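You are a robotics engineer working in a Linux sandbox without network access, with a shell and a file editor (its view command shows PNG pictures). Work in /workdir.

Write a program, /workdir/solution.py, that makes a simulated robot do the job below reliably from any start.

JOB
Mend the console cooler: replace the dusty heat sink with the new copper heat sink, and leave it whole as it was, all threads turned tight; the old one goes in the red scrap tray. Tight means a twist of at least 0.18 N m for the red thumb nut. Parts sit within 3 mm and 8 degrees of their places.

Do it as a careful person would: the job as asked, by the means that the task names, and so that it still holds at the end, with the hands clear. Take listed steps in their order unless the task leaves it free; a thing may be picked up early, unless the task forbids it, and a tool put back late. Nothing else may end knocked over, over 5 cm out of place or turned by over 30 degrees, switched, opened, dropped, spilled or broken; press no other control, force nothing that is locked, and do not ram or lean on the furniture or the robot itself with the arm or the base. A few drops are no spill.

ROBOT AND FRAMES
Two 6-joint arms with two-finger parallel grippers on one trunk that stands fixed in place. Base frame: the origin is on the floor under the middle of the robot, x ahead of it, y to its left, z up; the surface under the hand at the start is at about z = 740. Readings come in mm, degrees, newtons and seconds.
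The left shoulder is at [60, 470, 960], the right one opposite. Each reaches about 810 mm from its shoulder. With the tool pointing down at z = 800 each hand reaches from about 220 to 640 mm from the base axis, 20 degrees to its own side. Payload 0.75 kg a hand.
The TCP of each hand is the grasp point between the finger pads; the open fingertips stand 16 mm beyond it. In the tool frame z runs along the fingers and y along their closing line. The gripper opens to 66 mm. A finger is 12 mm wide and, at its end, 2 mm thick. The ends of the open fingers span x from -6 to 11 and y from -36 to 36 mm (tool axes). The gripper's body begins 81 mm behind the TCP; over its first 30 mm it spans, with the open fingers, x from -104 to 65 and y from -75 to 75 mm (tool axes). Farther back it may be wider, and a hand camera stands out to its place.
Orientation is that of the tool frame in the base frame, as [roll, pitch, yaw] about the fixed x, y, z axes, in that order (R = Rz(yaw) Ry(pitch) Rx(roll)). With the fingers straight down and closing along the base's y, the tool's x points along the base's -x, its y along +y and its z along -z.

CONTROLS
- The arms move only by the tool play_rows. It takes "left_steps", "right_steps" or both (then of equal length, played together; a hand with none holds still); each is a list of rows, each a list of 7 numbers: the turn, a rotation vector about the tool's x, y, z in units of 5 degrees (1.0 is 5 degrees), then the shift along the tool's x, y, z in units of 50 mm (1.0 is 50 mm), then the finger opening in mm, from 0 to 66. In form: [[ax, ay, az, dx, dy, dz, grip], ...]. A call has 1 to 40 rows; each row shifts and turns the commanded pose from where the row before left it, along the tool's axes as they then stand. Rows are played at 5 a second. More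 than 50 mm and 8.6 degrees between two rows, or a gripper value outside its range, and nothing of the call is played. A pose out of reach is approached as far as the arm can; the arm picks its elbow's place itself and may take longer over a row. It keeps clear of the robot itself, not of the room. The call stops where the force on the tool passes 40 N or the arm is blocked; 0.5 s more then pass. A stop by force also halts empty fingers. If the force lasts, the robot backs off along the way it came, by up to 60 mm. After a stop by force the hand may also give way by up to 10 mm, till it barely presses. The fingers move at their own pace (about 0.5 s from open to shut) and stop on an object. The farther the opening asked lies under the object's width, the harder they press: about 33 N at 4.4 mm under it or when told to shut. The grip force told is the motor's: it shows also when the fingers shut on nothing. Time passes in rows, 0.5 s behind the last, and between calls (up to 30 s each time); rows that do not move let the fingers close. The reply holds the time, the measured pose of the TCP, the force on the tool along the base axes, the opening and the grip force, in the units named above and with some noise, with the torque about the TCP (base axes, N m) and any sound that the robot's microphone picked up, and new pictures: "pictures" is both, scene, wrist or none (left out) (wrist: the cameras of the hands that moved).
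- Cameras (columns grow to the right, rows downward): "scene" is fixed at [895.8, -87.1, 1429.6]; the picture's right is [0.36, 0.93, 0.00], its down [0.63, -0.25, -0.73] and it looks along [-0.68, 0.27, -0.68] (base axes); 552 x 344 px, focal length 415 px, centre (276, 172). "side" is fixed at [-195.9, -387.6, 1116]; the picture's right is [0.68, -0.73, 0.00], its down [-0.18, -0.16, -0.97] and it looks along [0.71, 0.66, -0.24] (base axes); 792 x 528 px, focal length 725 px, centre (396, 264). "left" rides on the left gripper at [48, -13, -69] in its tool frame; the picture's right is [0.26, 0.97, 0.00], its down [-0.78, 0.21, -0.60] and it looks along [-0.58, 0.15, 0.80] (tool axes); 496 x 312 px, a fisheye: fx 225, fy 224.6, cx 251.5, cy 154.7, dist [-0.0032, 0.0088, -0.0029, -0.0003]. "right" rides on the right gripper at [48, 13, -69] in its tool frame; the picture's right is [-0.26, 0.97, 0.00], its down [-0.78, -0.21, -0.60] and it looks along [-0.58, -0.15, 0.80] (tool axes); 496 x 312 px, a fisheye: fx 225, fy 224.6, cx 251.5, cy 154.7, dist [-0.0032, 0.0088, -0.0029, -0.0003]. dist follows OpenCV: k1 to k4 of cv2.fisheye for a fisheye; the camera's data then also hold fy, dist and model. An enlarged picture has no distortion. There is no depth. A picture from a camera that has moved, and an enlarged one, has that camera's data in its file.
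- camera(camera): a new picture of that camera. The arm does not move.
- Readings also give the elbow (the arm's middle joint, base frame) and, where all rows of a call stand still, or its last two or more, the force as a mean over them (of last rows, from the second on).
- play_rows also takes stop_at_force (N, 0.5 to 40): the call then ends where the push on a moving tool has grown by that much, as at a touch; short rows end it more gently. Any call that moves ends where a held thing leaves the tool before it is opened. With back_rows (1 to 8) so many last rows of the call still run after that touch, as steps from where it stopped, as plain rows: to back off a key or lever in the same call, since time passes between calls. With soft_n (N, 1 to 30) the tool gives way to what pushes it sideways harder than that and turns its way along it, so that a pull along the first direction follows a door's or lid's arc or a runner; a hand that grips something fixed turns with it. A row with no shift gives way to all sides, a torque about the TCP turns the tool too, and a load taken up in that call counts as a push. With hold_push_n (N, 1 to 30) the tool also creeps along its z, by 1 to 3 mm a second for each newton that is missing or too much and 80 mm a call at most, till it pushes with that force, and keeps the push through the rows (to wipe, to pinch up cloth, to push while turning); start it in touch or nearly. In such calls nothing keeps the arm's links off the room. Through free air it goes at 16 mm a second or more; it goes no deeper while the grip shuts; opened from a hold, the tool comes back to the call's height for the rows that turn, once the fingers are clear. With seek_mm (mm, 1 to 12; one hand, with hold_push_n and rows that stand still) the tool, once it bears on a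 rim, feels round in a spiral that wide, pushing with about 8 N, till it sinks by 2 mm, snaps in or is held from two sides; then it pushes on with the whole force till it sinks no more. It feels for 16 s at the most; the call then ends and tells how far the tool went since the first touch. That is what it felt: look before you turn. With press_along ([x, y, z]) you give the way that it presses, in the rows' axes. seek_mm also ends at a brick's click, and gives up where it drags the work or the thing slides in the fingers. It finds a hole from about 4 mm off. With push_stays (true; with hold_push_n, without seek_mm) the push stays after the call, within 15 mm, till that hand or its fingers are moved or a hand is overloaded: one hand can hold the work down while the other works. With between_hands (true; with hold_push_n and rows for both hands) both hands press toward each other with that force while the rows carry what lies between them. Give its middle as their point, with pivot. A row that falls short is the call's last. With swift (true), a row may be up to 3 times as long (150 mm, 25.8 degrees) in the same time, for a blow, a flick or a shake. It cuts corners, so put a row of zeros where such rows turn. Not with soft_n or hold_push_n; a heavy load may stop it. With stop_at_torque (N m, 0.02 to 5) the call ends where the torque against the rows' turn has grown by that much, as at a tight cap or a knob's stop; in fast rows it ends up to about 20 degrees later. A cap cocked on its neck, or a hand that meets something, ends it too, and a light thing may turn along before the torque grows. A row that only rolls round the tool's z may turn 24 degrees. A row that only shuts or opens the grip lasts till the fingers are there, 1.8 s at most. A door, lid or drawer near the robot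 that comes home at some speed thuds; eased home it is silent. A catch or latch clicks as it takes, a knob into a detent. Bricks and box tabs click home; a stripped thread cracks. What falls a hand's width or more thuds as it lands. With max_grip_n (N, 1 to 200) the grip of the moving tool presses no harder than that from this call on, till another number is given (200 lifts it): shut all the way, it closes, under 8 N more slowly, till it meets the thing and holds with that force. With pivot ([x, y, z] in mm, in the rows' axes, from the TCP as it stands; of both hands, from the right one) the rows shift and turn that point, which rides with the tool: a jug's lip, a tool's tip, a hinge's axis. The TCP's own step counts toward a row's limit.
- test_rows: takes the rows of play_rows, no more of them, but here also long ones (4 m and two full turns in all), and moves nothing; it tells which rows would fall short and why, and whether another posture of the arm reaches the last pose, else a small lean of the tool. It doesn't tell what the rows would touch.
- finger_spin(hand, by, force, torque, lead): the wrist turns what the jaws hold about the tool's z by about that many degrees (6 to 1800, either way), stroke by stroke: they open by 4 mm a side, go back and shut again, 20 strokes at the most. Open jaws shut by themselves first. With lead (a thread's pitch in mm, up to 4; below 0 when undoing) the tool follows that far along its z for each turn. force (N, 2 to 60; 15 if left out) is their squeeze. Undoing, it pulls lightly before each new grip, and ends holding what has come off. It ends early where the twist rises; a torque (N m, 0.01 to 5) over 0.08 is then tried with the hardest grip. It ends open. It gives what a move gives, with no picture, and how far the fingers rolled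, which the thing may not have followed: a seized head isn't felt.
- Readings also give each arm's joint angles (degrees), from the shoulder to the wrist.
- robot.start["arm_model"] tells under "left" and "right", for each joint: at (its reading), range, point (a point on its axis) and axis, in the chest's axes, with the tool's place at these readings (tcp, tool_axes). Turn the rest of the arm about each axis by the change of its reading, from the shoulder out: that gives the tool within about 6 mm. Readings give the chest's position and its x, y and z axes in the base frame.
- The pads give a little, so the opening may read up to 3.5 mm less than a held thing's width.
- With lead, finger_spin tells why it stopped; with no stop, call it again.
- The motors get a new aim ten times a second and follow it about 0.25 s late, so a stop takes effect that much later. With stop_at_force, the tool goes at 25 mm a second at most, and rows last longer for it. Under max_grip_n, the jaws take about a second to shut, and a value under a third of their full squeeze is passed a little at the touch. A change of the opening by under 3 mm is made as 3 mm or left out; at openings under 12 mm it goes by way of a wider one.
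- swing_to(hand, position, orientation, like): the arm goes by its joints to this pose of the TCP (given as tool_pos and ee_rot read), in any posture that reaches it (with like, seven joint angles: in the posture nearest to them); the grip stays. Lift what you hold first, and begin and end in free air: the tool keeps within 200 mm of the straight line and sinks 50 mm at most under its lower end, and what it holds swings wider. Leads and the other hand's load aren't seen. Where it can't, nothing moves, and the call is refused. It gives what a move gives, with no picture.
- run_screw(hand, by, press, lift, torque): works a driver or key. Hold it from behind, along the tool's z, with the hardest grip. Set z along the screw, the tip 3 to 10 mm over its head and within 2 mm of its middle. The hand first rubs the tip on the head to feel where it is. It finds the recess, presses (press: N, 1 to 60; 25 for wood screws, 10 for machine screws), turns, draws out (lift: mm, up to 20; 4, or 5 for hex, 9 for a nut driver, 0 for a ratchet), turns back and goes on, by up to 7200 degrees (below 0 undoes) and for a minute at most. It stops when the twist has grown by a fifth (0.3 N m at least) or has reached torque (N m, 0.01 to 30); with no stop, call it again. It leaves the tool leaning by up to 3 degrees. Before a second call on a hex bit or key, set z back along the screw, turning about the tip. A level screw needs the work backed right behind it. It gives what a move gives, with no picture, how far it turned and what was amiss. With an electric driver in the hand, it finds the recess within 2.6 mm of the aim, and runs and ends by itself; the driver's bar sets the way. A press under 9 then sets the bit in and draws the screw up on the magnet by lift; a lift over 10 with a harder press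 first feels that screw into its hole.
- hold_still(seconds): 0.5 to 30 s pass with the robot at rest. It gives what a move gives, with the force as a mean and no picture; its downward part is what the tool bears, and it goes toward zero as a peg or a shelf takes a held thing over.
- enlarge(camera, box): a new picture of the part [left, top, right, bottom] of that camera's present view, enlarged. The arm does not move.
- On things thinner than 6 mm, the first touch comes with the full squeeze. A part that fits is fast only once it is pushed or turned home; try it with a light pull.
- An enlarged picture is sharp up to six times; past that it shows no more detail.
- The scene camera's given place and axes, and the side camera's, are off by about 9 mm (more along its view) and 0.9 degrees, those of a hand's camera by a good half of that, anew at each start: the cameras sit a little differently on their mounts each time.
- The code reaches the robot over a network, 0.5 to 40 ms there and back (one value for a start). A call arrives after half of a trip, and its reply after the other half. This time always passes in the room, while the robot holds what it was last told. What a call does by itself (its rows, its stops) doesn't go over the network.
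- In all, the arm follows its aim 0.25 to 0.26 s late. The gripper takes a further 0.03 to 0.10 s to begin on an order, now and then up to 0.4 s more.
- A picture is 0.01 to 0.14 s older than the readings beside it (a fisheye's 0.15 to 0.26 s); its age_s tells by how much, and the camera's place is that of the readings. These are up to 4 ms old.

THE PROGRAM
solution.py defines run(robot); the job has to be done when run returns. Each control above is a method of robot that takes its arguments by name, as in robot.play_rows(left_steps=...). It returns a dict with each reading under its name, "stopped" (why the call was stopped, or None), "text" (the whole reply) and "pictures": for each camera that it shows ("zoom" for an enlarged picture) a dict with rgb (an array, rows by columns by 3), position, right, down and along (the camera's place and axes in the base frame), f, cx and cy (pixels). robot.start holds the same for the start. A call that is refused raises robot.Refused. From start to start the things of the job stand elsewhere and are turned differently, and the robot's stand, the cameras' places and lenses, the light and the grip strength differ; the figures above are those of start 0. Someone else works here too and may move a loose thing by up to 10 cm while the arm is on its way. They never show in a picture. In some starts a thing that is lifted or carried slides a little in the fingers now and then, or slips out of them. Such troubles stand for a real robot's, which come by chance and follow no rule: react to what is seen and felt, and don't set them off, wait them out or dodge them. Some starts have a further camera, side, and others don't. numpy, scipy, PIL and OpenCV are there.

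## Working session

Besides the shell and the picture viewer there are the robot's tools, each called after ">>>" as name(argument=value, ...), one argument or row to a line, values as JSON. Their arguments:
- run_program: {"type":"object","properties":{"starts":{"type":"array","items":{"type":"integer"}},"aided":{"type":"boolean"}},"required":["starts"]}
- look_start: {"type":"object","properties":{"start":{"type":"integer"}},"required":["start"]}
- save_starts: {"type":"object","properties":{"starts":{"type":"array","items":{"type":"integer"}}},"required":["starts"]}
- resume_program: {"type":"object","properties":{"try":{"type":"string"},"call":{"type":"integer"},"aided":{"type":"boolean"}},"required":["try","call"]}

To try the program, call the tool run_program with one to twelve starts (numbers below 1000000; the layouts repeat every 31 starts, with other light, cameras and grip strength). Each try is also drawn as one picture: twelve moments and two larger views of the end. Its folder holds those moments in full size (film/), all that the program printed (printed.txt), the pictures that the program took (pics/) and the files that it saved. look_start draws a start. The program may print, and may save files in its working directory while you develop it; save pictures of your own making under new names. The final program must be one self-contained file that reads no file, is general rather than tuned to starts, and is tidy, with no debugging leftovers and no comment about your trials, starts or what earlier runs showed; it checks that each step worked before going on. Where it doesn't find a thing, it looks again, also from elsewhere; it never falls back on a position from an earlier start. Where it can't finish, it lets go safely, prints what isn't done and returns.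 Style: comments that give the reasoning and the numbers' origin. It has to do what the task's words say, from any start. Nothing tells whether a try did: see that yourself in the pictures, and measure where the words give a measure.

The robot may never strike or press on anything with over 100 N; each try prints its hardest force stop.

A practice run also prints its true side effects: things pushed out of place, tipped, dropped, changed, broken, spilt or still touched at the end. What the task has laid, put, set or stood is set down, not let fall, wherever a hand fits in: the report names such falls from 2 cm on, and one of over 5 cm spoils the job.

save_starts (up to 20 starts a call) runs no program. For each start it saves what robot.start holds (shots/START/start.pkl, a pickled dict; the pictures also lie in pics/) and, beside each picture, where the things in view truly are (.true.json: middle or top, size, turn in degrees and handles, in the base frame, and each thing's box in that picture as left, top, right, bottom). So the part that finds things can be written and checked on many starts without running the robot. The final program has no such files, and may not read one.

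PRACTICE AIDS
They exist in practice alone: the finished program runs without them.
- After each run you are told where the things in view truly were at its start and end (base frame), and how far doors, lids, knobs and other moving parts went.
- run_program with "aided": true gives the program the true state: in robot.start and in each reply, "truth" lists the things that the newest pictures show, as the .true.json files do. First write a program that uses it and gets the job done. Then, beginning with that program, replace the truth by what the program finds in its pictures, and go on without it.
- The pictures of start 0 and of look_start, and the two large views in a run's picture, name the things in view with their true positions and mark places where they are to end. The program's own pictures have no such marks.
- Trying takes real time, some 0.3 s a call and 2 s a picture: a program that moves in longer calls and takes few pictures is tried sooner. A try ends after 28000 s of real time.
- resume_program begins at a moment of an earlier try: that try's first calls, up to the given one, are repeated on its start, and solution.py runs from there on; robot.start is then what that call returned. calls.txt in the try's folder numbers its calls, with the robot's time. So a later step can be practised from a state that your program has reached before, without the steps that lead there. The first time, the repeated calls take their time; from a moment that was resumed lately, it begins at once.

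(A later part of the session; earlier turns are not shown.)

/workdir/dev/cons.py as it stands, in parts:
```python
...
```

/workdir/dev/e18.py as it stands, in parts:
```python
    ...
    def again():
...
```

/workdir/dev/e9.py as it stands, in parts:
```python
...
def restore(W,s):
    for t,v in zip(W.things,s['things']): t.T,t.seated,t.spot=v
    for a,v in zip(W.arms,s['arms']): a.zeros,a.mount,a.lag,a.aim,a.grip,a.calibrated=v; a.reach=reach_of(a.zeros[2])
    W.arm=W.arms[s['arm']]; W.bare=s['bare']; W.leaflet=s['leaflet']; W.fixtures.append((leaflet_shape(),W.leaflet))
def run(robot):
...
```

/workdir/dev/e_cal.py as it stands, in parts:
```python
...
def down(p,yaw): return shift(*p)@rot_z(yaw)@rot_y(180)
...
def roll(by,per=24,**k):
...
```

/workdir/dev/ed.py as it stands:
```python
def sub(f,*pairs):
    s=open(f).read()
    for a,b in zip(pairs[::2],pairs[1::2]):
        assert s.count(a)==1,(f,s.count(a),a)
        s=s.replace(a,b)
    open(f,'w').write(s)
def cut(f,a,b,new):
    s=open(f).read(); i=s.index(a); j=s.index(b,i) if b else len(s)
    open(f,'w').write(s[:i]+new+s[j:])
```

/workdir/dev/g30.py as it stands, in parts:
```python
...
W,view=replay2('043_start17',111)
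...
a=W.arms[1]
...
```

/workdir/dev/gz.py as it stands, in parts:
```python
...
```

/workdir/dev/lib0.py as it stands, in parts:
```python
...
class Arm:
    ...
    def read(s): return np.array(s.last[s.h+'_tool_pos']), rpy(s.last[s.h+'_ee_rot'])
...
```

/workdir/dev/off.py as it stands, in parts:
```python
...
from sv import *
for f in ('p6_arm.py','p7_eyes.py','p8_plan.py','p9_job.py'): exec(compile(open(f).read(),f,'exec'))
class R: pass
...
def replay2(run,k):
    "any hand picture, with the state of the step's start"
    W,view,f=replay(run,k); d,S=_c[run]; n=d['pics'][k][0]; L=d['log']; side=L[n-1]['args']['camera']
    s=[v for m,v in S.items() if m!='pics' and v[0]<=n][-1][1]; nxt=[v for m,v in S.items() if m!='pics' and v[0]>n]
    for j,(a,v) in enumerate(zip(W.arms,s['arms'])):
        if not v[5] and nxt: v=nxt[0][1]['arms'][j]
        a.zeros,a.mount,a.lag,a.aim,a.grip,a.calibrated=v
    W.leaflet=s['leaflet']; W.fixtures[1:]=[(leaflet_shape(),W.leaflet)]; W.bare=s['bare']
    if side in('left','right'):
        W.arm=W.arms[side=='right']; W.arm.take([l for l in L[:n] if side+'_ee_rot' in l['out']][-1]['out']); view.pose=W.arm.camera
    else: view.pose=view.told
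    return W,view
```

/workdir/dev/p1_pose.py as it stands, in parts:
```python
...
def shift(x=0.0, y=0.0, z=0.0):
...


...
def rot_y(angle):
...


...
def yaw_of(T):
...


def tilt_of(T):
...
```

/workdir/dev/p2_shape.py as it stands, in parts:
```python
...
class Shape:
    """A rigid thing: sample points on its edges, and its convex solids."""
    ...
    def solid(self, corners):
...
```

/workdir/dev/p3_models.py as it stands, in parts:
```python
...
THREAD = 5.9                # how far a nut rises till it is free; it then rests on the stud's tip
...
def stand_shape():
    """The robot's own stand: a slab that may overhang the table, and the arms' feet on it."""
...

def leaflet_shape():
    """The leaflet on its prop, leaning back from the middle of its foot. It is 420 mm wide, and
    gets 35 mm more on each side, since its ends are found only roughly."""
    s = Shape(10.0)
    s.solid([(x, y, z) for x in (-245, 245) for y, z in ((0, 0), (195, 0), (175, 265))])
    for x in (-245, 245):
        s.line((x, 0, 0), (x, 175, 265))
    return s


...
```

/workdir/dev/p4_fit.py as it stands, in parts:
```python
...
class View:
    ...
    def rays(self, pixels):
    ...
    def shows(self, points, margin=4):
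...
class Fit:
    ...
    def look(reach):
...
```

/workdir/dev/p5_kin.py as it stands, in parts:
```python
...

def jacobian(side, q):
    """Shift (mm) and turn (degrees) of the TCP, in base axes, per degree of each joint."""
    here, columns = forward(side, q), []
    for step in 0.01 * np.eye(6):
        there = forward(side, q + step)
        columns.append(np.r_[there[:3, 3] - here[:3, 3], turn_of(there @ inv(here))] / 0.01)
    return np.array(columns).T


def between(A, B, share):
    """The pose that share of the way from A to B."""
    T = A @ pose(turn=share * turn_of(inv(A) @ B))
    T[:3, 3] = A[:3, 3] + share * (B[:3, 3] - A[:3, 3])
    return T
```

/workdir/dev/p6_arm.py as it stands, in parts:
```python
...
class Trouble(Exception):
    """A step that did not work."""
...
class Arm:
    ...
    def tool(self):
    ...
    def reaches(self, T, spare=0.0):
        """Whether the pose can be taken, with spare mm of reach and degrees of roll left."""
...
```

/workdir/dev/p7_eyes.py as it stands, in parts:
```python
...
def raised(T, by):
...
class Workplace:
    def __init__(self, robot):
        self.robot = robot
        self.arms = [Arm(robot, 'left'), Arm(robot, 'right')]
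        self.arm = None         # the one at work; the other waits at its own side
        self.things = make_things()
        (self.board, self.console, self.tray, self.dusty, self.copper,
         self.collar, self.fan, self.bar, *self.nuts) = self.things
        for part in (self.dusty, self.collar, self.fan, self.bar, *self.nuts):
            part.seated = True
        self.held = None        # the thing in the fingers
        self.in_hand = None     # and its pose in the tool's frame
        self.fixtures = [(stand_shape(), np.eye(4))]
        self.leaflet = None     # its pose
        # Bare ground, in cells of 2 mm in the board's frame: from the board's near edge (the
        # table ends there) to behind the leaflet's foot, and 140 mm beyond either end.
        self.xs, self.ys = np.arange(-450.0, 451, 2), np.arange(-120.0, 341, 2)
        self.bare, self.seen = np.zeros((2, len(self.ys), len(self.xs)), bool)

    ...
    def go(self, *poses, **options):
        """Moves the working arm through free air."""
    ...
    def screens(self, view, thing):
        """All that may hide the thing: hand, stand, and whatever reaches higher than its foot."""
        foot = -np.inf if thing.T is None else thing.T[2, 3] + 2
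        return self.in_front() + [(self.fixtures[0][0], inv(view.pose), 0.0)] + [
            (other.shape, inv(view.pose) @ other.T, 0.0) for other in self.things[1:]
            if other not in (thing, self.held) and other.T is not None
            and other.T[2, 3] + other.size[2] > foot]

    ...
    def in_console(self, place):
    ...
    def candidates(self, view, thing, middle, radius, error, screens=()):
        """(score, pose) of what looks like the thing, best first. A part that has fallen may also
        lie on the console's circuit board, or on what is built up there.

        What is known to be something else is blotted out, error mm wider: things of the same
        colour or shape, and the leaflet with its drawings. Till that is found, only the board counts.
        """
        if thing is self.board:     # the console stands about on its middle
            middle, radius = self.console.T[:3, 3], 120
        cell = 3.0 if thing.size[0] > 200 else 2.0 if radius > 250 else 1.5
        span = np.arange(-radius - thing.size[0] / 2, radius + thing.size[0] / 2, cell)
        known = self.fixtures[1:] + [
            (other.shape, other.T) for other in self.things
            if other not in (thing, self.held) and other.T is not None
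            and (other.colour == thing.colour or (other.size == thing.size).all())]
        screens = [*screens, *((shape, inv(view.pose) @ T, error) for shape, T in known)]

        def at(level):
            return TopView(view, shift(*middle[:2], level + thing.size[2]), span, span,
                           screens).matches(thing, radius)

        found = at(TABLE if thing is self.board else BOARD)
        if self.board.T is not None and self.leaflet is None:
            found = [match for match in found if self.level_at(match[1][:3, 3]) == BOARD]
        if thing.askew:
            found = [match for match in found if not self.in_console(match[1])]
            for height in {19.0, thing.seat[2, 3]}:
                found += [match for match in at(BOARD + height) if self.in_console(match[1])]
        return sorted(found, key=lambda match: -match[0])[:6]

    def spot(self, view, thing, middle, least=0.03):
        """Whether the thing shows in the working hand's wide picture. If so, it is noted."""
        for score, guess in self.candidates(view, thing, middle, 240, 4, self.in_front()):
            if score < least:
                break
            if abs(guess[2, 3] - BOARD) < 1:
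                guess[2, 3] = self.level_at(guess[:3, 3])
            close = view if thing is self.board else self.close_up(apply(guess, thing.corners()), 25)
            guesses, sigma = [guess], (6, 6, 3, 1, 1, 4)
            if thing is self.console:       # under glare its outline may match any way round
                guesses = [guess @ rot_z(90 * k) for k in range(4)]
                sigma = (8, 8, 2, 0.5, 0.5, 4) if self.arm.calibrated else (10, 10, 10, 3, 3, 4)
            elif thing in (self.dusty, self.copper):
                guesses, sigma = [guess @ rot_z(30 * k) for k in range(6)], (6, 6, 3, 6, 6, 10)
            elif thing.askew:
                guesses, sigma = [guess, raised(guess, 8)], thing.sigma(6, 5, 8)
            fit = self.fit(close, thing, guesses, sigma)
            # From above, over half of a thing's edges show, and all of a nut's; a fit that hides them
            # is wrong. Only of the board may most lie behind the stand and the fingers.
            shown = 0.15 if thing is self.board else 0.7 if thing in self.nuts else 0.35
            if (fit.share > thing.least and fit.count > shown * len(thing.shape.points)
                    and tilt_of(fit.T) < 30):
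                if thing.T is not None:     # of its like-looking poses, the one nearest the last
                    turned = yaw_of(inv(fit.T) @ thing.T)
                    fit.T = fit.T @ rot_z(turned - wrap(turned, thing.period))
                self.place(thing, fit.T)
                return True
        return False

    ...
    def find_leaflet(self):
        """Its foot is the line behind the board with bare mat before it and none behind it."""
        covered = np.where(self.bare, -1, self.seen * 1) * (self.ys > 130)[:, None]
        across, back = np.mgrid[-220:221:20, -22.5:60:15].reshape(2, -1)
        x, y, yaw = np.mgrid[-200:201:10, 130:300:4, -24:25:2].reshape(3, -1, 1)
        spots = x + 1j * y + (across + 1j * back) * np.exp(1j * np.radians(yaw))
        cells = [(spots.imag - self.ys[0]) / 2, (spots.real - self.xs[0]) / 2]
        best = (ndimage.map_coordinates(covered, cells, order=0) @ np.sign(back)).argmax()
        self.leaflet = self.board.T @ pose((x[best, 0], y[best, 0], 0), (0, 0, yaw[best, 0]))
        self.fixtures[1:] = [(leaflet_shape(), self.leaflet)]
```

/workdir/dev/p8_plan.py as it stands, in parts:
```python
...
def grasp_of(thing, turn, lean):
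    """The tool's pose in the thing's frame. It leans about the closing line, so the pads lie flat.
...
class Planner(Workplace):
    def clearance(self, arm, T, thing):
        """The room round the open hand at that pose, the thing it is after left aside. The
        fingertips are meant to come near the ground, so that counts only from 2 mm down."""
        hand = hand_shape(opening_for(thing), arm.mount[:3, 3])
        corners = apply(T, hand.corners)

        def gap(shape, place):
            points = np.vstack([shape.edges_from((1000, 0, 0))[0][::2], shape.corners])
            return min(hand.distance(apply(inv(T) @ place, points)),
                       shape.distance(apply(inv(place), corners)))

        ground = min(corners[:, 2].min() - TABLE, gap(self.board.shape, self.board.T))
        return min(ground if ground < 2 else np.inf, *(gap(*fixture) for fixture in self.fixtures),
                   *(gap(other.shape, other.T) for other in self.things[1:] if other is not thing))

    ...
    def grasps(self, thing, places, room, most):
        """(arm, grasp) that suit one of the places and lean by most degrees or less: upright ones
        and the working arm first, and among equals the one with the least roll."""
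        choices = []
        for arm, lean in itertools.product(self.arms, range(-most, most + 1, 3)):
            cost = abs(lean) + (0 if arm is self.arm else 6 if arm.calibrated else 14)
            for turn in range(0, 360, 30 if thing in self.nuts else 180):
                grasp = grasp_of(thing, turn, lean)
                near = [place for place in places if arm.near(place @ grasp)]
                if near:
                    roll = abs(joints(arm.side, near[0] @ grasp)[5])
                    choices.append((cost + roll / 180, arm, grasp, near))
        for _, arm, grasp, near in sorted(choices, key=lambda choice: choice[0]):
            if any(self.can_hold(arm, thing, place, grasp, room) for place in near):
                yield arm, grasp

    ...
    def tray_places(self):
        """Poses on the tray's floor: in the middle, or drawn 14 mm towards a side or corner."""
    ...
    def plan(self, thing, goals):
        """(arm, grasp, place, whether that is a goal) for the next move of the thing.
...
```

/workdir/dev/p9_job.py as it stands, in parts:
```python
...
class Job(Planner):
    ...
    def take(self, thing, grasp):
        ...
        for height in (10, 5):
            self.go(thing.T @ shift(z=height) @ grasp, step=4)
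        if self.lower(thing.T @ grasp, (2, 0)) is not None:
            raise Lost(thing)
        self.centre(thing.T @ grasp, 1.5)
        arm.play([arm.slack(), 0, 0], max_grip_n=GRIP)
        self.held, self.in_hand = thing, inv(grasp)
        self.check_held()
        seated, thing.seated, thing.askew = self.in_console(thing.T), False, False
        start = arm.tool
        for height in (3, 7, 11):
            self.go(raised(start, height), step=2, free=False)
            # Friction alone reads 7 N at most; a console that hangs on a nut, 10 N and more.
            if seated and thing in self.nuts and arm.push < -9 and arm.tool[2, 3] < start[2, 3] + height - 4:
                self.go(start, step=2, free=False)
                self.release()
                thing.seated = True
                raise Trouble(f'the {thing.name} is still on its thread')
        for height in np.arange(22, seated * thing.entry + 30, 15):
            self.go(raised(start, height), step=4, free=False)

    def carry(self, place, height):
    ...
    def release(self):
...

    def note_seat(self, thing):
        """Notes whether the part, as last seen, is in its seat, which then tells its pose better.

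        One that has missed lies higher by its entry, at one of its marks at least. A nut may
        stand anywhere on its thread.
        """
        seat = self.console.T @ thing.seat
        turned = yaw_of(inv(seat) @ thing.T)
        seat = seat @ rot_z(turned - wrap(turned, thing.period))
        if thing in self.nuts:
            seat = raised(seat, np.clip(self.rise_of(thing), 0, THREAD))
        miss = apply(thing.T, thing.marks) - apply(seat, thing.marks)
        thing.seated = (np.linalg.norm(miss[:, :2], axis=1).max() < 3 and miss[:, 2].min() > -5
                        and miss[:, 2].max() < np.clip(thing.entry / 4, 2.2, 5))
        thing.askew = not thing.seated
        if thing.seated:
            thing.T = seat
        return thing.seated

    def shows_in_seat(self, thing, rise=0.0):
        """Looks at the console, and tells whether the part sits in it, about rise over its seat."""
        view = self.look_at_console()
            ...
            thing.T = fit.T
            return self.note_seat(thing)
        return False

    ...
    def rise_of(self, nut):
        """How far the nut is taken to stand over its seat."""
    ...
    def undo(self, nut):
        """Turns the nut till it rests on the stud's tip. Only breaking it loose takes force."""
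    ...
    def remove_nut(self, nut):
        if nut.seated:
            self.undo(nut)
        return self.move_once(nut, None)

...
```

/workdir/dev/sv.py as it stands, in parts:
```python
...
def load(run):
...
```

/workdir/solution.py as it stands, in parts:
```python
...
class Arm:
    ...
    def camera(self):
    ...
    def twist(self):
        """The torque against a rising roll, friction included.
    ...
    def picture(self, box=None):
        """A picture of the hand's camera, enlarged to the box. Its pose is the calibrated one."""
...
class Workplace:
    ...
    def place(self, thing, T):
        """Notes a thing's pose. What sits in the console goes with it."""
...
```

```bash
cd /workdir/dev; cp p*.py bak/; cat > t1.py <<'E'
exec(open('ed.py').read())
sub('p9_job.py','''        seated, thing.seated, thing.askew = self.in_console(thing.T), False, False
        start = arm.tool
        for height in (3, 7, 11):
            self.go(raised(start, height), step=2, free=False)
            # Friction alone reads 7 N at most; a console that hangs on a nut, 10 N and more.
            if seated and thing in self.nuts and arm.push < -9 and arm.tool[2, 3] < start[2, 3] + height - 4:
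                self.go(start, step=2, free=False)
                self.release()
                thing.seated = True
                raise Trouble(f'the {thing.name} is still on its thread')
        for height in np.arange(22, seated * thing.entry + 30, 15):
            self.go(raised(start, height), step=4, free=False)
''','''        self.lift(thing)

    def lift(self, thing):
        """Lifts the part just gripped off whatever it sits on; the first millimetres are felt."""
        arm, start = self.arm, self.arm.tool
        on_stud, inside = thing.seated and thing in self.nuts, self.in_console(thing.T)
        thing.seated = thing.askew = False
        for height in (3, 7, 11):
            self.go(raised(start, height), step=2, free=False)
            # Friction alone reads 7 N at most; a console that hangs on a nut, 10 N and more.
            if on_stud and arm.push < -9 and arm.tool[2, 3] < start[2, 3] + height - 4:
                self.go(start, step=2, free=False)
                self.release()
                thing.T, thing.seated = raised(self.console.T @ thing.seat, THREAD - 1), True
                raise Trouble(f'the {thing.name} is still on its thread')
        if inside and thing in self.nuts and self.rise_of(thing) < -40:
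            # Fallen on the circuit board, it may lie under the collar's wing, which is 20 mm wide.
            y = (inv(self.console.T) @ thing.T)[1, 3]
            start = shift(*np.sign(y) * max(28 - abs(y), 0) * self.console.T[:3, 1]) @ start
            self.go(raised(start, 11), step=4, free=False)
        for height in np.arange(22, inside * thing.entry + 30, 15):
            self.go(raised(start, height), step=4, free=False)
''','''    def note_seat(self, thing):
        """Notes whether the part, as last seen, is in its seat, which then tells its pose better.

        One that has missed lies higher by its entry, at one of its marks at least. A nut may
        stand anywhere on its thread.
        """''','''    def note_seat(self, thing, rise=0.0):
        """Notes whether the part, as last seen, is in its seat, which then tells its pose better.

        One that has missed lies higher by its entry, at one of its marks at least. A nut may
        stand anywhere on its thread; the rise expected holds unless it is clearly elsewhere.
        """''','''            seat = raised(seat, np.clip(self.rise_of(thing), 0, THREAD))
        miss''','''            seen = np.clip(self.rise_of(thing), 0, THREAD)
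            seat = raised(seat, rise if abs(seen - rise) < 2 else seen)
        miss''','''            return self.note_seat(thing)
        return False''','''            return self.note_seat(thing, rise)
        return False''','''        if nut.seated:
            self.undo(nut)''','''        if nut.seated and self.rise_of(nut) < THREAD - 0.1:
            self.undo(nut)''')
sub('p8_plan.py','''        and the working arm first, and among equals the one with the least roll."""
        choices = []
''','''        and the working arm first, and among equals the one with the least roll. Where room is
        short, a square part is also taken by its other two sides."""
        square_too = room < 2 and thing.size[0] == thing.size[1]
        choices = []
''','''30 if thing in self.nuts else 180):''','''30 if thing in self.nuts else 90 if square_too else 180):''')
sub('p7_eyes.py','''            # From above, over half of a thing's edges show, and all of a nut's; a fit that hides them
            # is wrong. Only of the board may most lie behind the stand and the fingers.
            shown = 0.15 if thing is self.board else 0.7 if thing in self.nuts else 0.35
''','''            # From above, over half of a thing's edges show, and all of a nut's; a fit that hides them
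            # is wrong. Only the board may lie mostly behind the stand, and the tray behind a held part.
            shown = (0.15 if thing is self.board else 0.22 if thing is self.tray and self.held
                     else 0.7 if thing in self.nuts else 0.35)
''')
E
python3 t1.py; cat >> g30.py <<'E'
t=time.time()
try:
    o=W.plan(W.dusty,W.tray_places()); print(o[0].side,180-tilt_of(o[1]),yaw_of(o[1]@rot_y(180)),o[2][:3,3],o[3])
except Exception as e: print(repr(e))
print(time.time()-t)
for turn in (0,90,180,270):
  print(turn,[(lean,int(a.reaches(W.dusty.T@grasp_of(W.dusty,turn,lean),4)),round(W.clearance(a,W.dusty.T@grasp_of(W.dusty,turn,lean),W.dusty))) for lean in (-42,-30,-21,21,30,42)])
E
python3 g30.py | tail -7; cat p2_shape.py p4_fit.py p4b_find.py
```

```text
12612
Lost('the dusty heat sink is not where it was')
1.022007703781128
0 [(-42, 1, -37), (-30, 1, -49), (-21, 1, -50), (21, 1, -20), (30, 1, -18), (42, 1, -18)]
90 [(-42, 0, -57), (-30, 0, -66), (-21, 0, -56), (21, 0, -17), (30, 1, -27), (42, 1, -44)]
180 [(-42, 1, -18), (-30, 1, -18), (-21, 1, -37), (21, 1, -47), (30, 1, -33), (42, 1, -35)]
270 [(-42, 0, -21), (-30, 1, -12), (-21, 0, -31), (21, 1, -33), (30, 1, -25), (42, 1, -26)]

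# ---------------------------------------------------------------------------
# Shapes: the edges that a camera can see, and the solids that hide them
# ---------------------------------------------------------------------------

class Shape:
    """A rigid thing: sample points on its edges, and its convex solids."""

    def __init__(self, spacing):
        self.spacing = spacing
        self.points = np.zeros((0, 3))
        self.tangents = np.zeros((0, 3))
        self.solids = []        # (outward normals, offsets) of convex bodies
        self.corners = np.zeros((0, 3))
        self.posts = []         # upright cylinders: their outline depends on the view

    def _add(self, points, tangents):
        self.points = np.vstack([self.points, points])
        self.tangents = np.vstack([self.tangents, tangents])

    def line(self, a, b):
        a, b = np.array(a, float), np.array(b, float)
        count = max(1, round(norm(b - a) / self.spacing))
        along = (np.arange(count)[:, None] + 0.5) / count
        self._add(a + along * (b - a), np.tile((b - a) / norm(b - a), (count, 1)))

    def outline(self, corners, z):
        for a, b in zip(corners, np.roll(corners, -1, axis=0)):
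            self.line((*a, z), (*b, z))

    def circle(self, x, y, z, radius):
        count = max(10, round(2 * np.pi * radius / self.spacing))
        a = (np.arange(count) + 0.5) * 2 * np.pi / count
        self._add(np.c_[x + radius * np.cos(a), y + radius * np.sin(a), np.full(count, z)],
                  np.c_[-np.sin(a), np.cos(a), np.zeros(count)])

    def prism(self, corners, low, high):
        """All edges of an upright prism."""
        self.outline(corners, low)
        self.outline(corners, high)
        for corner in corners:
            self.line((*corner, low), (*corner, high))

    def solid(self, corners):
        planes = np.unique(np.round(ConvexHull(corners).equations, 5), axis=0)
        self.solids.append((planes[:, :3], planes[:, 3]))
        self.corners = np.vstack([self.corners, corners])

    def block(self, corners, low, high):
        self.solid([(*c, z) for c in corners for z in (low, high)])

    def box(self, corners, low, high):
        self.prism(corners, low, high)
        self.block(corners, low, high)

    def walls(self, outer, inner, high):
        for k in range(len(outer)):
            self.block([outer[k - 1], outer[k], inner[k], inner[k - 1]], 0, high)

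    def post(self, x, y, radius, low, high):
        self.block(ngon(x, y, radius), low, high)
        self.posts.append((x, y, radius, low, high))

    def edges_from(self, eye):
        """Edge points and tangents, with the posts' outlines as seen from eye."""
        sides = Shape(self.spacing)
        for x, y, radius, low, high in self.posts:
            dx, dy = eye[0] - x, eye[1] - y
            if np.hypot(dx, dy) > 2 * radius:
                for sign in (1, -1):
                    a = np.arctan2(dy, dx) + sign * np.arccos(radius / np.hypot(dx, dy))
                    foot = (x + radius * np.cos(a), y + radius * np.sin(a))
                    sides.line((*foot, low), (*foot, high))
        return np.vstack([self.points, sides.points]), np.vstack([self.tangents, sides.tangents])

    def hides(self, eye, points, grow):
        """Which of the points (own frame) lie behind the solids, these grown by grow."""
        hidden = np.zeros(len(points), bool)
        for normals, offsets in self.solids:
            at_point = points @ normals.T + offsets - grow
            at_eye = normals @ eye + offsets - grow
            with np.errstate(divide='ignore', invalid='ignore'):
                crossing = at_point / (at_point - at_eye)
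            enter = np.where(at_point > 0, np.where(at_eye < 0, crossing, 2), 0).max(1)
            leave = np.where((at_point <= 0) & (at_eye > 0), crossing, 1).min(1)
            hidden |= enter < leave
        return hidden

    def distance(self, points):
        """About how far the nearest of the points (own frame) lies outside the solids."""
        return min((points @ normals.T + offsets).max(1).min() for normals, offsets in self.solids)


def rect(x, y, size_x, size_y):
    return np.array([(x + i * size_x / 2, y + j * size_y / 2)
                     for i, j in ((-1, -1), (1, -1), (1, 1), (-1, 1))])


def square(size):
    return rect(0, 0, size, size)


def ngon(x, y, radius, count=12):
    a = np.arange(count) * 2 * np.pi / count
    return np.c_[x + radius * np.cos(a), y + radius * np.sin(a)]


# ---------------------------------------------------------------------------
# Pictures, and fitting a shape's edges to them
# ---------------------------------------------------------------------------

class View:
    """One picture with its lens. Camera axes: x right, y down, z along the view."""

    def __init__(self, picture):
        self.rgb = np.asarray(picture['rgb'])[..., :3]
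        self.f, self.centre = picture['f'], np.array([picture['cx'], picture['cy']]) - 0.5
        self.dist = picture.get('dist')
        self.told = np.eye(4)
        self.told[:3, :3] = Rotation.from_matrix(
            np.c_[picture['right'], picture['down'], picture['along']]).as_matrix()
        self.told[:3, 3] = picture['position']
        self.smooth = cv2.GaussianBlur(self.rgb.astype(np.float32), (0, 0), 0.6)

    def project(self, points):
        if self.dist is None:
            return self.centre + self.f * points[..., :2] / np.maximum(points[..., 2:], 1e-3)
        side = np.maximum(np.hypot(points[..., 0], points[..., 1]), 1e-9)
        angle = np.arctan2(side, points[..., 2])
        radius = angle * (1 + sum(k * angle ** (2 * i + 2) for i, k in enumerate(self.dist)))
        return self.centre + self.f * points[..., :2] * (radius / side)[..., None]

    def rays(self, pixels):
        flat = (np.asarray(pixels, float) - self.centre) / self.f
        if self.dist is None:
            return np.concatenate([flat, np.ones_like(flat[..., :1])], -1)
        radius = np.maximum(np.linalg.norm(flat, axis=-1, keepdims=True), 1e-9)
        angle = radius / (1 + sum(k * radius ** (2 * i + 2) for i, k in enumerate(self.dist)))
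        return np.concatenate([flat / radius * np.sin(angle), np.cos(angle)], -1)

    def shows(self, points, margin=4):
        pixels = self.project(points)
        size = np.array(self.rgb.shape[1::-1])
        return (points[..., 2] > 5) & ((pixels > margin) & (pixels < size - 1 - margin)).all(-1)


def sample(image, pixels):
    pixels = pixels.astype(np.float32)
    return cv2.remap(image, pixels[..., 0], pixels[..., 1], cv2.INTER_LINEAR,
                     borderMode=cv2.BORDER_REPLICATE)


def seen_edges(view, shape, T, others):
    """The shape's edge points and tangents that the view shows, in camera axes."""
    eye = inv(T)[:3, 3]
    points, tangents = shape.edges_from(eye)
    keep = view.shows(apply(T, points)) & ~shape.hides(eye, points, -0.15)
    points = apply(T, points)
    for other, place, grow in others:
        back = inv(place)
        keep &= ~other.hides(back[:3, 3], apply(back, points), grow)
    return points[keep], tangents[keep] @ T[:3, :3].T, keep


class Crossings:
    """The picture's edges along the normals of a shape's projected edge points."""

    STEP = 0.5      # pixels between samples of a normal

    def __init__(self, view, points, tangents, frame, reach):
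        pixels = view.project(points)
        along = view.project(points + 0.05 * tangents) - pixels
        along /= np.maximum(np.linalg.norm(along, axis=1, keepdims=True), 1e-9)
        normal = along[:, ::-1] * (1, -1)
        # Pixels that each point moves along its normal per mm or degree of the frame.
        moves = [np.tile(axis, (len(points), 1)) for axis in frame[:3, :3].T]
        moves += [np.cross(np.radians(axis), points - frame[:3, 3]) for axis in frame[:3, :3].T]
        self.slope = np.stack([((view.project(points + 0.02 * m) - pixels) * normal).sum(1) / 0.02
                               for m in moves], 1)
        self.offsets = np.arange(-reach, reach + 0.1, self.STEP)
        lines = pixels[:, None] + self.offsets[None, :, None] * normal[:, None]
        profile = sum(sample(view.smooth, lines + t * along[:, None]) for t in range(-2, 3)) / 5
        change = np.linalg.norm(ndimage.gaussian_filter1d(profile, 1.3, axis=1, order=1), axis=2)
        change /= self.STEP
        left, mid, right = change[:, :-2], change[:, 1:-1], change[:, 2:]
        peak = (mid > left) & (mid >= right)
        fine = 0.5 * (left - right) / np.minimum(left - 2 * mid + right, -1e-9)
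        self.where = self.offsets[1:-1] + self.STEP * np.clip(fine, -0.5, 0.5)
        # Contrast is taken relative to the brightness, so that dark parts count as well. Grain
        # gives about 0.01 a pixel, a clear edge 0.1 and more.
        contrast = mid / (profile[:, 1:-1].mean(2) + 40)
        self.strength = np.where(peak, contrast ** 2 / (contrast ** 2 + 0.04 ** 2), 0)

    def scores(self, steps, width):
        """How well the edges agree after each of the steps, blurred by width pixels."""
        table = self.strength.copy()
        for k in range(1, int(2.5 * width / self.STEP) + 1):
            faded = self.strength * np.exp(-0.5 * (k * self.STEP / width) ** 2)
            table[:, k:] = np.maximum(table[:, k:], faded[:, :-k])
            table[:, :-k] = np.maximum(table[:, :-k], faded[:, k:])
        table[:, 0] = table[:, -1] = 0
        column = np.rint((steps @ self.slope.T - self.offsets[1]) / self.STEP).astype(int)
        return table[np.arange(len(table)), np.clip(column, 0, table.shape[1] - 1)].sum(1)

    def nearest(self, step, width):
        """For each point its best edge near where the step takes it, and that edge's weight."""
        miss = self.where - (self.slope @ step)[:, None]
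        weight = self.strength * np.exp(-0.5 * (miss / width) ** 2)
        rows, best = np.arange(len(miss)), weight.argmax(1)
        return self.where[rows, best], weight[rows, best]


class Fit:
    """A fitted pose, and the share of its seen edge points that were found."""

    def __init__(self, T, share=0.0, count=0):
        self.T, self.share, self.count = T, share, count


def fit_shape(view, shape, guess, frame, sigma, others=()):
    """Pose of the shape in camera axes.

    The guess is taken to be off by sigma: three shifts along, and three turns about, the
    axes of frame. Others lists (shape, pose, grow) of what may stand in front. A random
    search on ever sharper edges finds the right neighbourhood, weighted least squares
    does the rest.
    """
    sigma = np.asarray(sigma, float)
    random = np.random.default_rng(0)
    total = np.zeros(6)

    def placed(step):
        return frame @ pose(step[:3], step[3:]) @ inv(frame) @ guess

    def look(reach):
        points, tangents, _ = seen_edges(view, shape, placed(total), others)
        if len(points) < 12:
            return None
        return Crossings(view, points, tangents, frame @ shift(*total[:3]), reach)

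    def settle(edges, step, widths):
        for width in widths:
            where, weight = edges.nearest(step, width)
            # Neighbouring points err together, so each counts as if off by 1.5 pixels.
            weighted = edges.slope.T * weight / 1.5 ** 2
            hessian = weighted @ edges.slope + np.diag(sigma ** -2)
            step = np.linalg.solve(hessian, weighted @ where - total / sigma ** 2)
        return step, weight

    edges = look(2)
    if edges is None:
        return Fit(guess)
    blur = float(np.median(np.linalg.norm(edges.slope * sigma, axis=1)))
    for share in (1.0, 0.4):
        edges = look(np.clip(3.5 * blur * share, 6, 70))
        if edges is None:
            return Fit(guess)
        scatter, steps = sigma * share, np.zeros((1, 6))
        width = max(0.35 * blur * share, 1.0)
        while True:
            steps = np.vstack([steps, steps[random.integers(len(steps), size=1500)]
                               + scatter * random.normal(size=(1500, 6))])
            score = edges.scores(steps, width) - (((total + steps) / sigma) ** 2).sum(1)
            steps = steps[np.argsort(-score)[:40]]
            if width <= 1.0:
                break
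            width, scatter = max(0.65 * width, 1.0), 0.55 * scatter
        steps = np.array([settle(edges, s, (2.5, 1.8, 1.3, 1.0))[0] for s in steps[::4]])
        total = total + steps[np.argmax(
            edges.scores(steps, 0.9) - (((total + steps) / sigma) ** 2).sum(1))]
    for _ in range(2):
        edges = look(5)
        if edges is None:
            return Fit(guess)
        step, weight = settle(edges, np.zeros(6), (1.2, 1.0, 0.9, 0.9))
        total = total + step
    return Fit(placed(total), float(weight.mean()), len(weight))


# ---------------------------------------------------------------------------
# Looking for a thing anywhere: the picture is laid flat and matched with the thing's top
# ---------------------------------------------------------------------------

class TopView:
    """A picture laid out on the plane z = 0 of a frame: rows along y, columns along x."""

    def __init__(self, view, frame, xs, ys, others=()):
        self.frame, self.xs, self.ys, self.mm = frame, xs, ys, xs[1] - xs[0]
        x, y = np.meshgrid(xs, ys)
        points = apply(inv(view.pose) @ frame, np.stack([x, y, 0 * x], -1))
        pixels = view.project(points)
        # The picture is smoothed to the grid's fineness, so that fine patterns don't alias.
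        fine = view.f * self.mm / max(abs((inv(frame) @ view.pose)[2, 3]), 50)
        self.rgb = sample(cv2.GaussianBlur(view.smooth, (0, 0), max(0.3 * fine, 0.3)), pixels)
        self.seen = view.shows(points)
        for shape, place, grow in others:
            self.seen[self.seen] = ~shape.hides(inv(place)[:3, 3],
                                                apply(inv(place), points[self.seen]), grow)
        dy, dx = [ndimage.gaussian_filter(self.rgb, (1, 1, 0), order=order) /
                  (self.rgb.mean(2, keepdims=True) + 40) for order in ((1, 0, 0), (0, 1, 0))]
        # An edge's direction is kept as a doubled angle, since its sense does not matter.
        field = ((dx + 1j * dy) ** 2).sum(2)
        self.edges = field / (np.abs(field) + 0.04 ** 2) * self.seen
        logs = np.log(cv2.GaussianBlur(self.rgb, (0, 0), 1.5) + 10)
        self.colour = np.stack([logs[..., 0] - logs[..., 1], logs[..., 2] - logs[..., 1],
                                logs.mean(2)], -1)

    def likeness(self, colour, spread=(0.17, 0.17, 0.8)):
        """From 0 to 1. Light and colour cast move a colour by about the spread."""
        return np.exp(-0.5 * (((self.colour - colour) / spread) ** 2).sum(2)) * self.seen

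    def matches(self, thing, radius):
        """The five likeliest poses of the thing, with their scores, if its top lies in this plane
        and its middle within radius of the frame's."""
        top = np.abs(thing.shape.points[:, 2] - thing.size[2]) < 3.5
        points, tangents = thing.shape.points[top], thing.shape.tangents[top]
        inside = np.mgrid[-0.45:0.45:12j, -0.45:0.45:12j, 1:1:1j].reshape(3, -1).T * thing.size
        half = int(norm(thing.size[:2]) / 2 / self.mm) + 3
        edges = ndimage.gaussian_filter(self.edges, 0.8).astype(np.complex64)
        pale = np.array(thing.colour) * (0.55, 0.55, 1) + (0, 0, 0.9)      # as glare shows it
        alike = np.maximum(self.likeness(thing.colour), 0.5 * self.likeness(pale))
        maps = (edges.real.copy(), edges.imag.copy(), alike.astype(np.float32))

        def gathered(image, where, weights):
            kernel = np.zeros((2 * half + 1,) * 2, np.float32)
            cells = np.rint(where[:, :2] / self.mm).astype(int) + half
            np.add.at(kernel, (cells[:, 1], cells[:, 0]), weights / len(where))
            return cv2.filter2D(image, -1, kernel, borderType=cv2.BORDER_CONSTANT)

        # Each step turns the thing's far end by about two cells.
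        yaws = np.arange(0, min(thing.period, 180), min(np.degrees(2.0 / half), 6))
        best, best_yaw = np.zeros(self.seen.shape), np.zeros(self.seen.shape)
        for yaw in yaws:
            turned, along = apply(rot_z(yaw), points), apply(rot_z(yaw), tangents)
            across = -(along[:, 0] + 1j * along[:, 1]) ** 2
            agree = gathered(maps[0], turned, across.real) + gathered(maps[1], turned, across.imag)
            score = (agree + 0.2) * (gathered(maps[2], apply(rot_z(yaw), inside), 1.0) + 0.03)
            best_yaw[score > best] = yaw
            best = np.maximum(best, score)
        best *= np.hypot(*np.meshgrid(self.xs, self.ys)) < radius
        poses = []
        for _ in range(5):
            row, column = np.unravel_index(best.argmax(), best.shape)
            poses.append((best[row, column], self.frame @ pose(
                (self.xs[column], self.ys[row], -thing.size[2]), (0, 0, best_yaw[row, column]))))
            cv2.circle(best, (int(column), int(row)), int(0.7 * min(thing.size[:2]) / self.mm) + 3, 0, -1)
        return poses
```

```bash
cd /workdir/dev; cat > t1.py <<'E'
exec(open('ed.py').read())
sub('p3_models.py','''def leaflet_shape():
    """The leaflet on its prop, leaning back from the middle of its foot. It is 420 mm wide, and
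    gets 35 mm more on each side, since its ends are found only roughly."""
    s = Shape(10.0)
    s.solid([(x, y, z) for x in (-245, 245) for y, z in ((0, 0), (195, 0), (175, 265))])
    for x in (-245, 245):
''','''def leaflet_shape(margin):
    """The leaflet on its prop, leaning back from the middle of its foot, with a margin at its ends."""
    s, ends = Shape(10.0), (-210 - margin, 210 + margin)
    s.solid([(x, y, z) for x in ends for y, z in ((0, 0), (195, 0), (175, 265))])
    for x in ends:
''')
sub('p7_eyes.py','''        self.fixtures = [(stand_shape(), np.eye(4))]
        self.leaflet = None     # its pose
''','''        self.stand = stand_shape()
        self.leaflet = None     # its pose; its ends are found only to about 35 mm
        self.page, self.wide_page = leaflet_shape(0), leaflet_shape(35)
''','[(self.fixtures[0][0], inv(view.pose), 0.0)]','[(self.stand, inv(view.pose), 0.0)]',
'''        known = self.fixtures[1:] + [
            (other.shape, other.T) for other in self.things
            if other not in (thing, self.held) and other.T is not None
            and (other.colour == thing.colour or (other.size == thing.size).all())]
        screens = [*screens, *((shape, inv(view.pose) @ T, error) for shape, T in known)]
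''','''        known = [(self.wide_page, self.leaflet)] + [
            (other.shape, other.T) for other in self.things if other not in (thing, self.held)
            and (other.colour == thing.colour or (other.size == thing.size).all())]
        screens = [*screens, *((shape, inv(view.pose) @ T, error) for shape, T in known if T is not None)]
''','''        self.fixtures[1:] = [(leaflet_shape(), self.leaflet)]
''','')
sub('p8_plan.py','''fingertips are meant to come near the ground, so that counts only from 2 mm down."""''',
'''fingertips are meant to come near the ground, so that counts only from 2 mm down. The
        leaflet's margin leaves no room, but it is no collision either."""''',
'''        return min(ground if ground < 2 else np.inf, *(gap(*fixture) for fixture in self.fixtures),
''','''        return min(ground if ground < 2 else np.inf, gap(self.stand, np.eye(4)),
                   gap(self.page, self.leaflet), max(gap(self.wide_page, self.leaflet), 0),
''')
sub('off.py',"; W.fixtures[1:]=[(leaflet_shape(),W.leaflet)]","")
sub('e9.py',"; W.fixtures.append((leaflet_shape(),W.leaflet))","")
E
python3 t1.py; python3 g30.py | tail -7; grep -n fixtures *.py | cut -c1-140; python3 - <<'E'
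import json
d=json.load(open('/workdir/shots/17/pics/000_scene.true.json')) if 0 else None
import glob
f=glob.glob('/workdir/shots/17/**/*scene.true.json',recursive=True)[0]
d=json.load(open(f)); d=d['things'] if isinstance(d,dict) else d
for x in d:
    if 'leaf' in x['name']: print(x)
E
```

```text
12612
right 23.99999999999997 -90.00000000000001 [558.09 -36.42 757.25] True
0.8096139430999756
0 [(-42, 1, -15), (-30, 1, -17), (-21, 1, -17), (21, 1, -12), (30, 1, -6), (42, 1, -6)]
90 [(-42, 0, -49), (-30, 0, -51), (-21, 0, -45), (21, 0, -17), (30, 1, -27), (42, 1, -44)]
180 [(-42, 1, -6), (-30, 1, -13), (-21, 1, -16), (21, 1, -17), (30, 1, -17), (42, 1, -7)]
270 [(-42, 0, -21), (-30, 1, -1), (-21, 0, -3), (21, 1, -45), (30, 1, -44), (42, 1, -26)]
e11.py:7:    W.arm=W.arms[s['arm']]; W.bare=s['bare']; W.leaflet=s['leaflet']; W.fixtures.append((leaflet_shape(),W.leaflet))
e12.py:7:    W.arm=W.arms[s['arm']]; W.bare=s['bare']; W.leaflet=s['leaflet']; W.fixtures.append((leaflet_shape(),W.leaflet))
e13.py:7:    W.arm=W.arms[s['arm']]; W.bare=s['bare']; W.leaflet=s['leaflet']; W.fixtures.append((leaflet_shape(),W.leaflet))
e14.py:7:    W.arm=W.arms[s['arm']]; W.bare=s['bare']; W.leaflet=s['leaflet']; W.fixtures.append((leaflet_shape(),W.leaflet))
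e15.py:7:    W.arm=W.arms[s['arm']]; W.bare=s['bare']; W.leaflet=s['leaflet']; W.fixtures.append((leaflet_shape(),W.leaflet))
e16.py:7:    W.arm=W.arms[s['arm']]; W.bare=s['bare']; W.leaflet=s['leaflet']; W.fixtures.append((leaflet_shape(),W.leaflet))
e17.py:7:    W.arm=W.arms[s['arm']]; W.bare=s['bare']; W.leaflet=s['leaflet']; W.fixtures.append((leaflet_shape(),W.leaflet))
e18.py:7:    W.arm=W.arms[s['arm']]; W.bare=s['bare']; W.leaflet=s['leaflet']; W.fixtures.append((leaflet_shape(),W.leaflet))
e20.py:7:    W.arm=W.arms[s['arm']]; W.bare=s['bare']; W.leaflet=s['leaflet']; W.fixtures.append((leaflet_shape(),W.leaflet))
e_lib.py:7:    W.arm=W.arms[s['arm']]; W.bare=s['bare']; W.leaflet=s['leaflet']; W.fixtures.append((leaflet_shape(),W.leaflet))
g22.py:13:    W.leaflet=(P('console cooler leaflet',740) if 'console cooler leaflet' in T else W.board.T@shift(0,290))@shift(0,-96); W.fixtu
old_p7.py:38:        self.fixtures = [(stand_shape(), np.eye(4))]
old_p7.py:355:        self.fixtures.append((leaflet_shape(), self.leaflet))
old_p7b.py:38:        self.fixtures = [(stand_shape(), np.eye(4))]
old_p7b.py:383:        self.fixtures.append((leaflet_shape(), self.leaflet))
t1.py:14:sub('p7_eyes.py','''        self.fixtures = [(stand_shape(), np.eye(4))]
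t1.py:19:''','[(self.fixtures[0][0], inv(view.pose), 0.0)]','[(self.stand, inv(view.pose), 0.0)]',
t1.py:20:'''        known = self.fixtures[1:] + [
t1.py:29:''','''        self.fixtures[1:] = [(leaflet_shape(), self.leaflet)]
t1.py:34:'''        return min(ground if ground < 2 else np.inf, *(gap(*fixture) for fixture in self.fixtures),
t1.py:38:sub('off.py',"; W.fixtures[1:]=[(leaflet_shape(),W.leaflet)]","")
t1.py:39:sub('e9.py',"; W.fixtures.append((leaflet_shape(),W.leaflet))","")
{'name': 'console cooler leaflet', 'centre': [562.0, -399.0, 873.0], 'size': [420.0, 193.0, 265.0], 'yaw': -152.0, 'tilt': 0, 'foot_top_z': [740.0, 1005.0], 'box': [350, 57, 552, 304]}
```

```bash
cd /workdir/dev; cat > t1.py <<'E'
exec(open('ed.py').read())
cut('p5_kin.py','def jacobian(','def between(','')
cut('p4_fit.py','    def rays(','    def shows(','')
s=open('p0_head.py').read()
doc='''"""Mends the console cooler: the dusty heat sink goes to the scrap tray, the copper one in its place.

The cooler is a stack on two threaded studs: heat sink, air collar, fan, clamp bar and two thumb
nuts. It is taken down from the top, each part is laid on a bare spot, and it is built up again.

Seeing   Each thing has a model of its edges, which is fitted to enlarged pictures of the hand's
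         camera. A held part and the console are measured in the same picture.
Moving   The joints' zeros and the camera's place on the hand are found from views of the console.
         Each joint's aim leads by its friction, and the last millimetres are felt.
Checking Every grip is checked by the opening, every fit by its depth and by a picture, and the nuts
         by their twist. A step that fails is tried again after a new look.
"""
'''
open('p0_head.py','w').write(doc+s)
E
python3 t1.py; grep -n "\.rays\|jacobian" sv.py off.py x_dbg.py bm.py cons.py tr.py gz.py| cut -c1-100; ./mk.sh; python3 - <<'E'
import ast,re,collections
src=open('/workdir/solution.py').read(); t=ast.parse(src)
names=collections.Counter(re.findall(r'[A-Za-z_]\w*',src))
for n in ast.walk(t):
    if isinstance(n,(ast.FunctionDef,ast.ClassDef)) and names[n.name]<2: print('unused',n.name)
    if isinstance(n,ast.Attribute) and isinstance(n.ctx,ast.Store) and names[n.attr]<2: print('attr',n.attr)
    if isinstance(n,ast.Name) and isinstance(n.ctx,ast.Store) and names[n.id]<2: print('var',n.id)
print(collections.Counter(len(l)//2*2 for l in src.split('\n') if len(l)>99))
E
python3 -m pyflakes ../solution.py 2>&1 | head -3; python3 -m pycodestyle --version
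```

```text
1887 ../solution.py
Counter({100: 16, 102: 11, 104: 6, 106: 5, 108: 3})
python3.13: No module named pyflakes
python3.13: No module named pycodestyle
```

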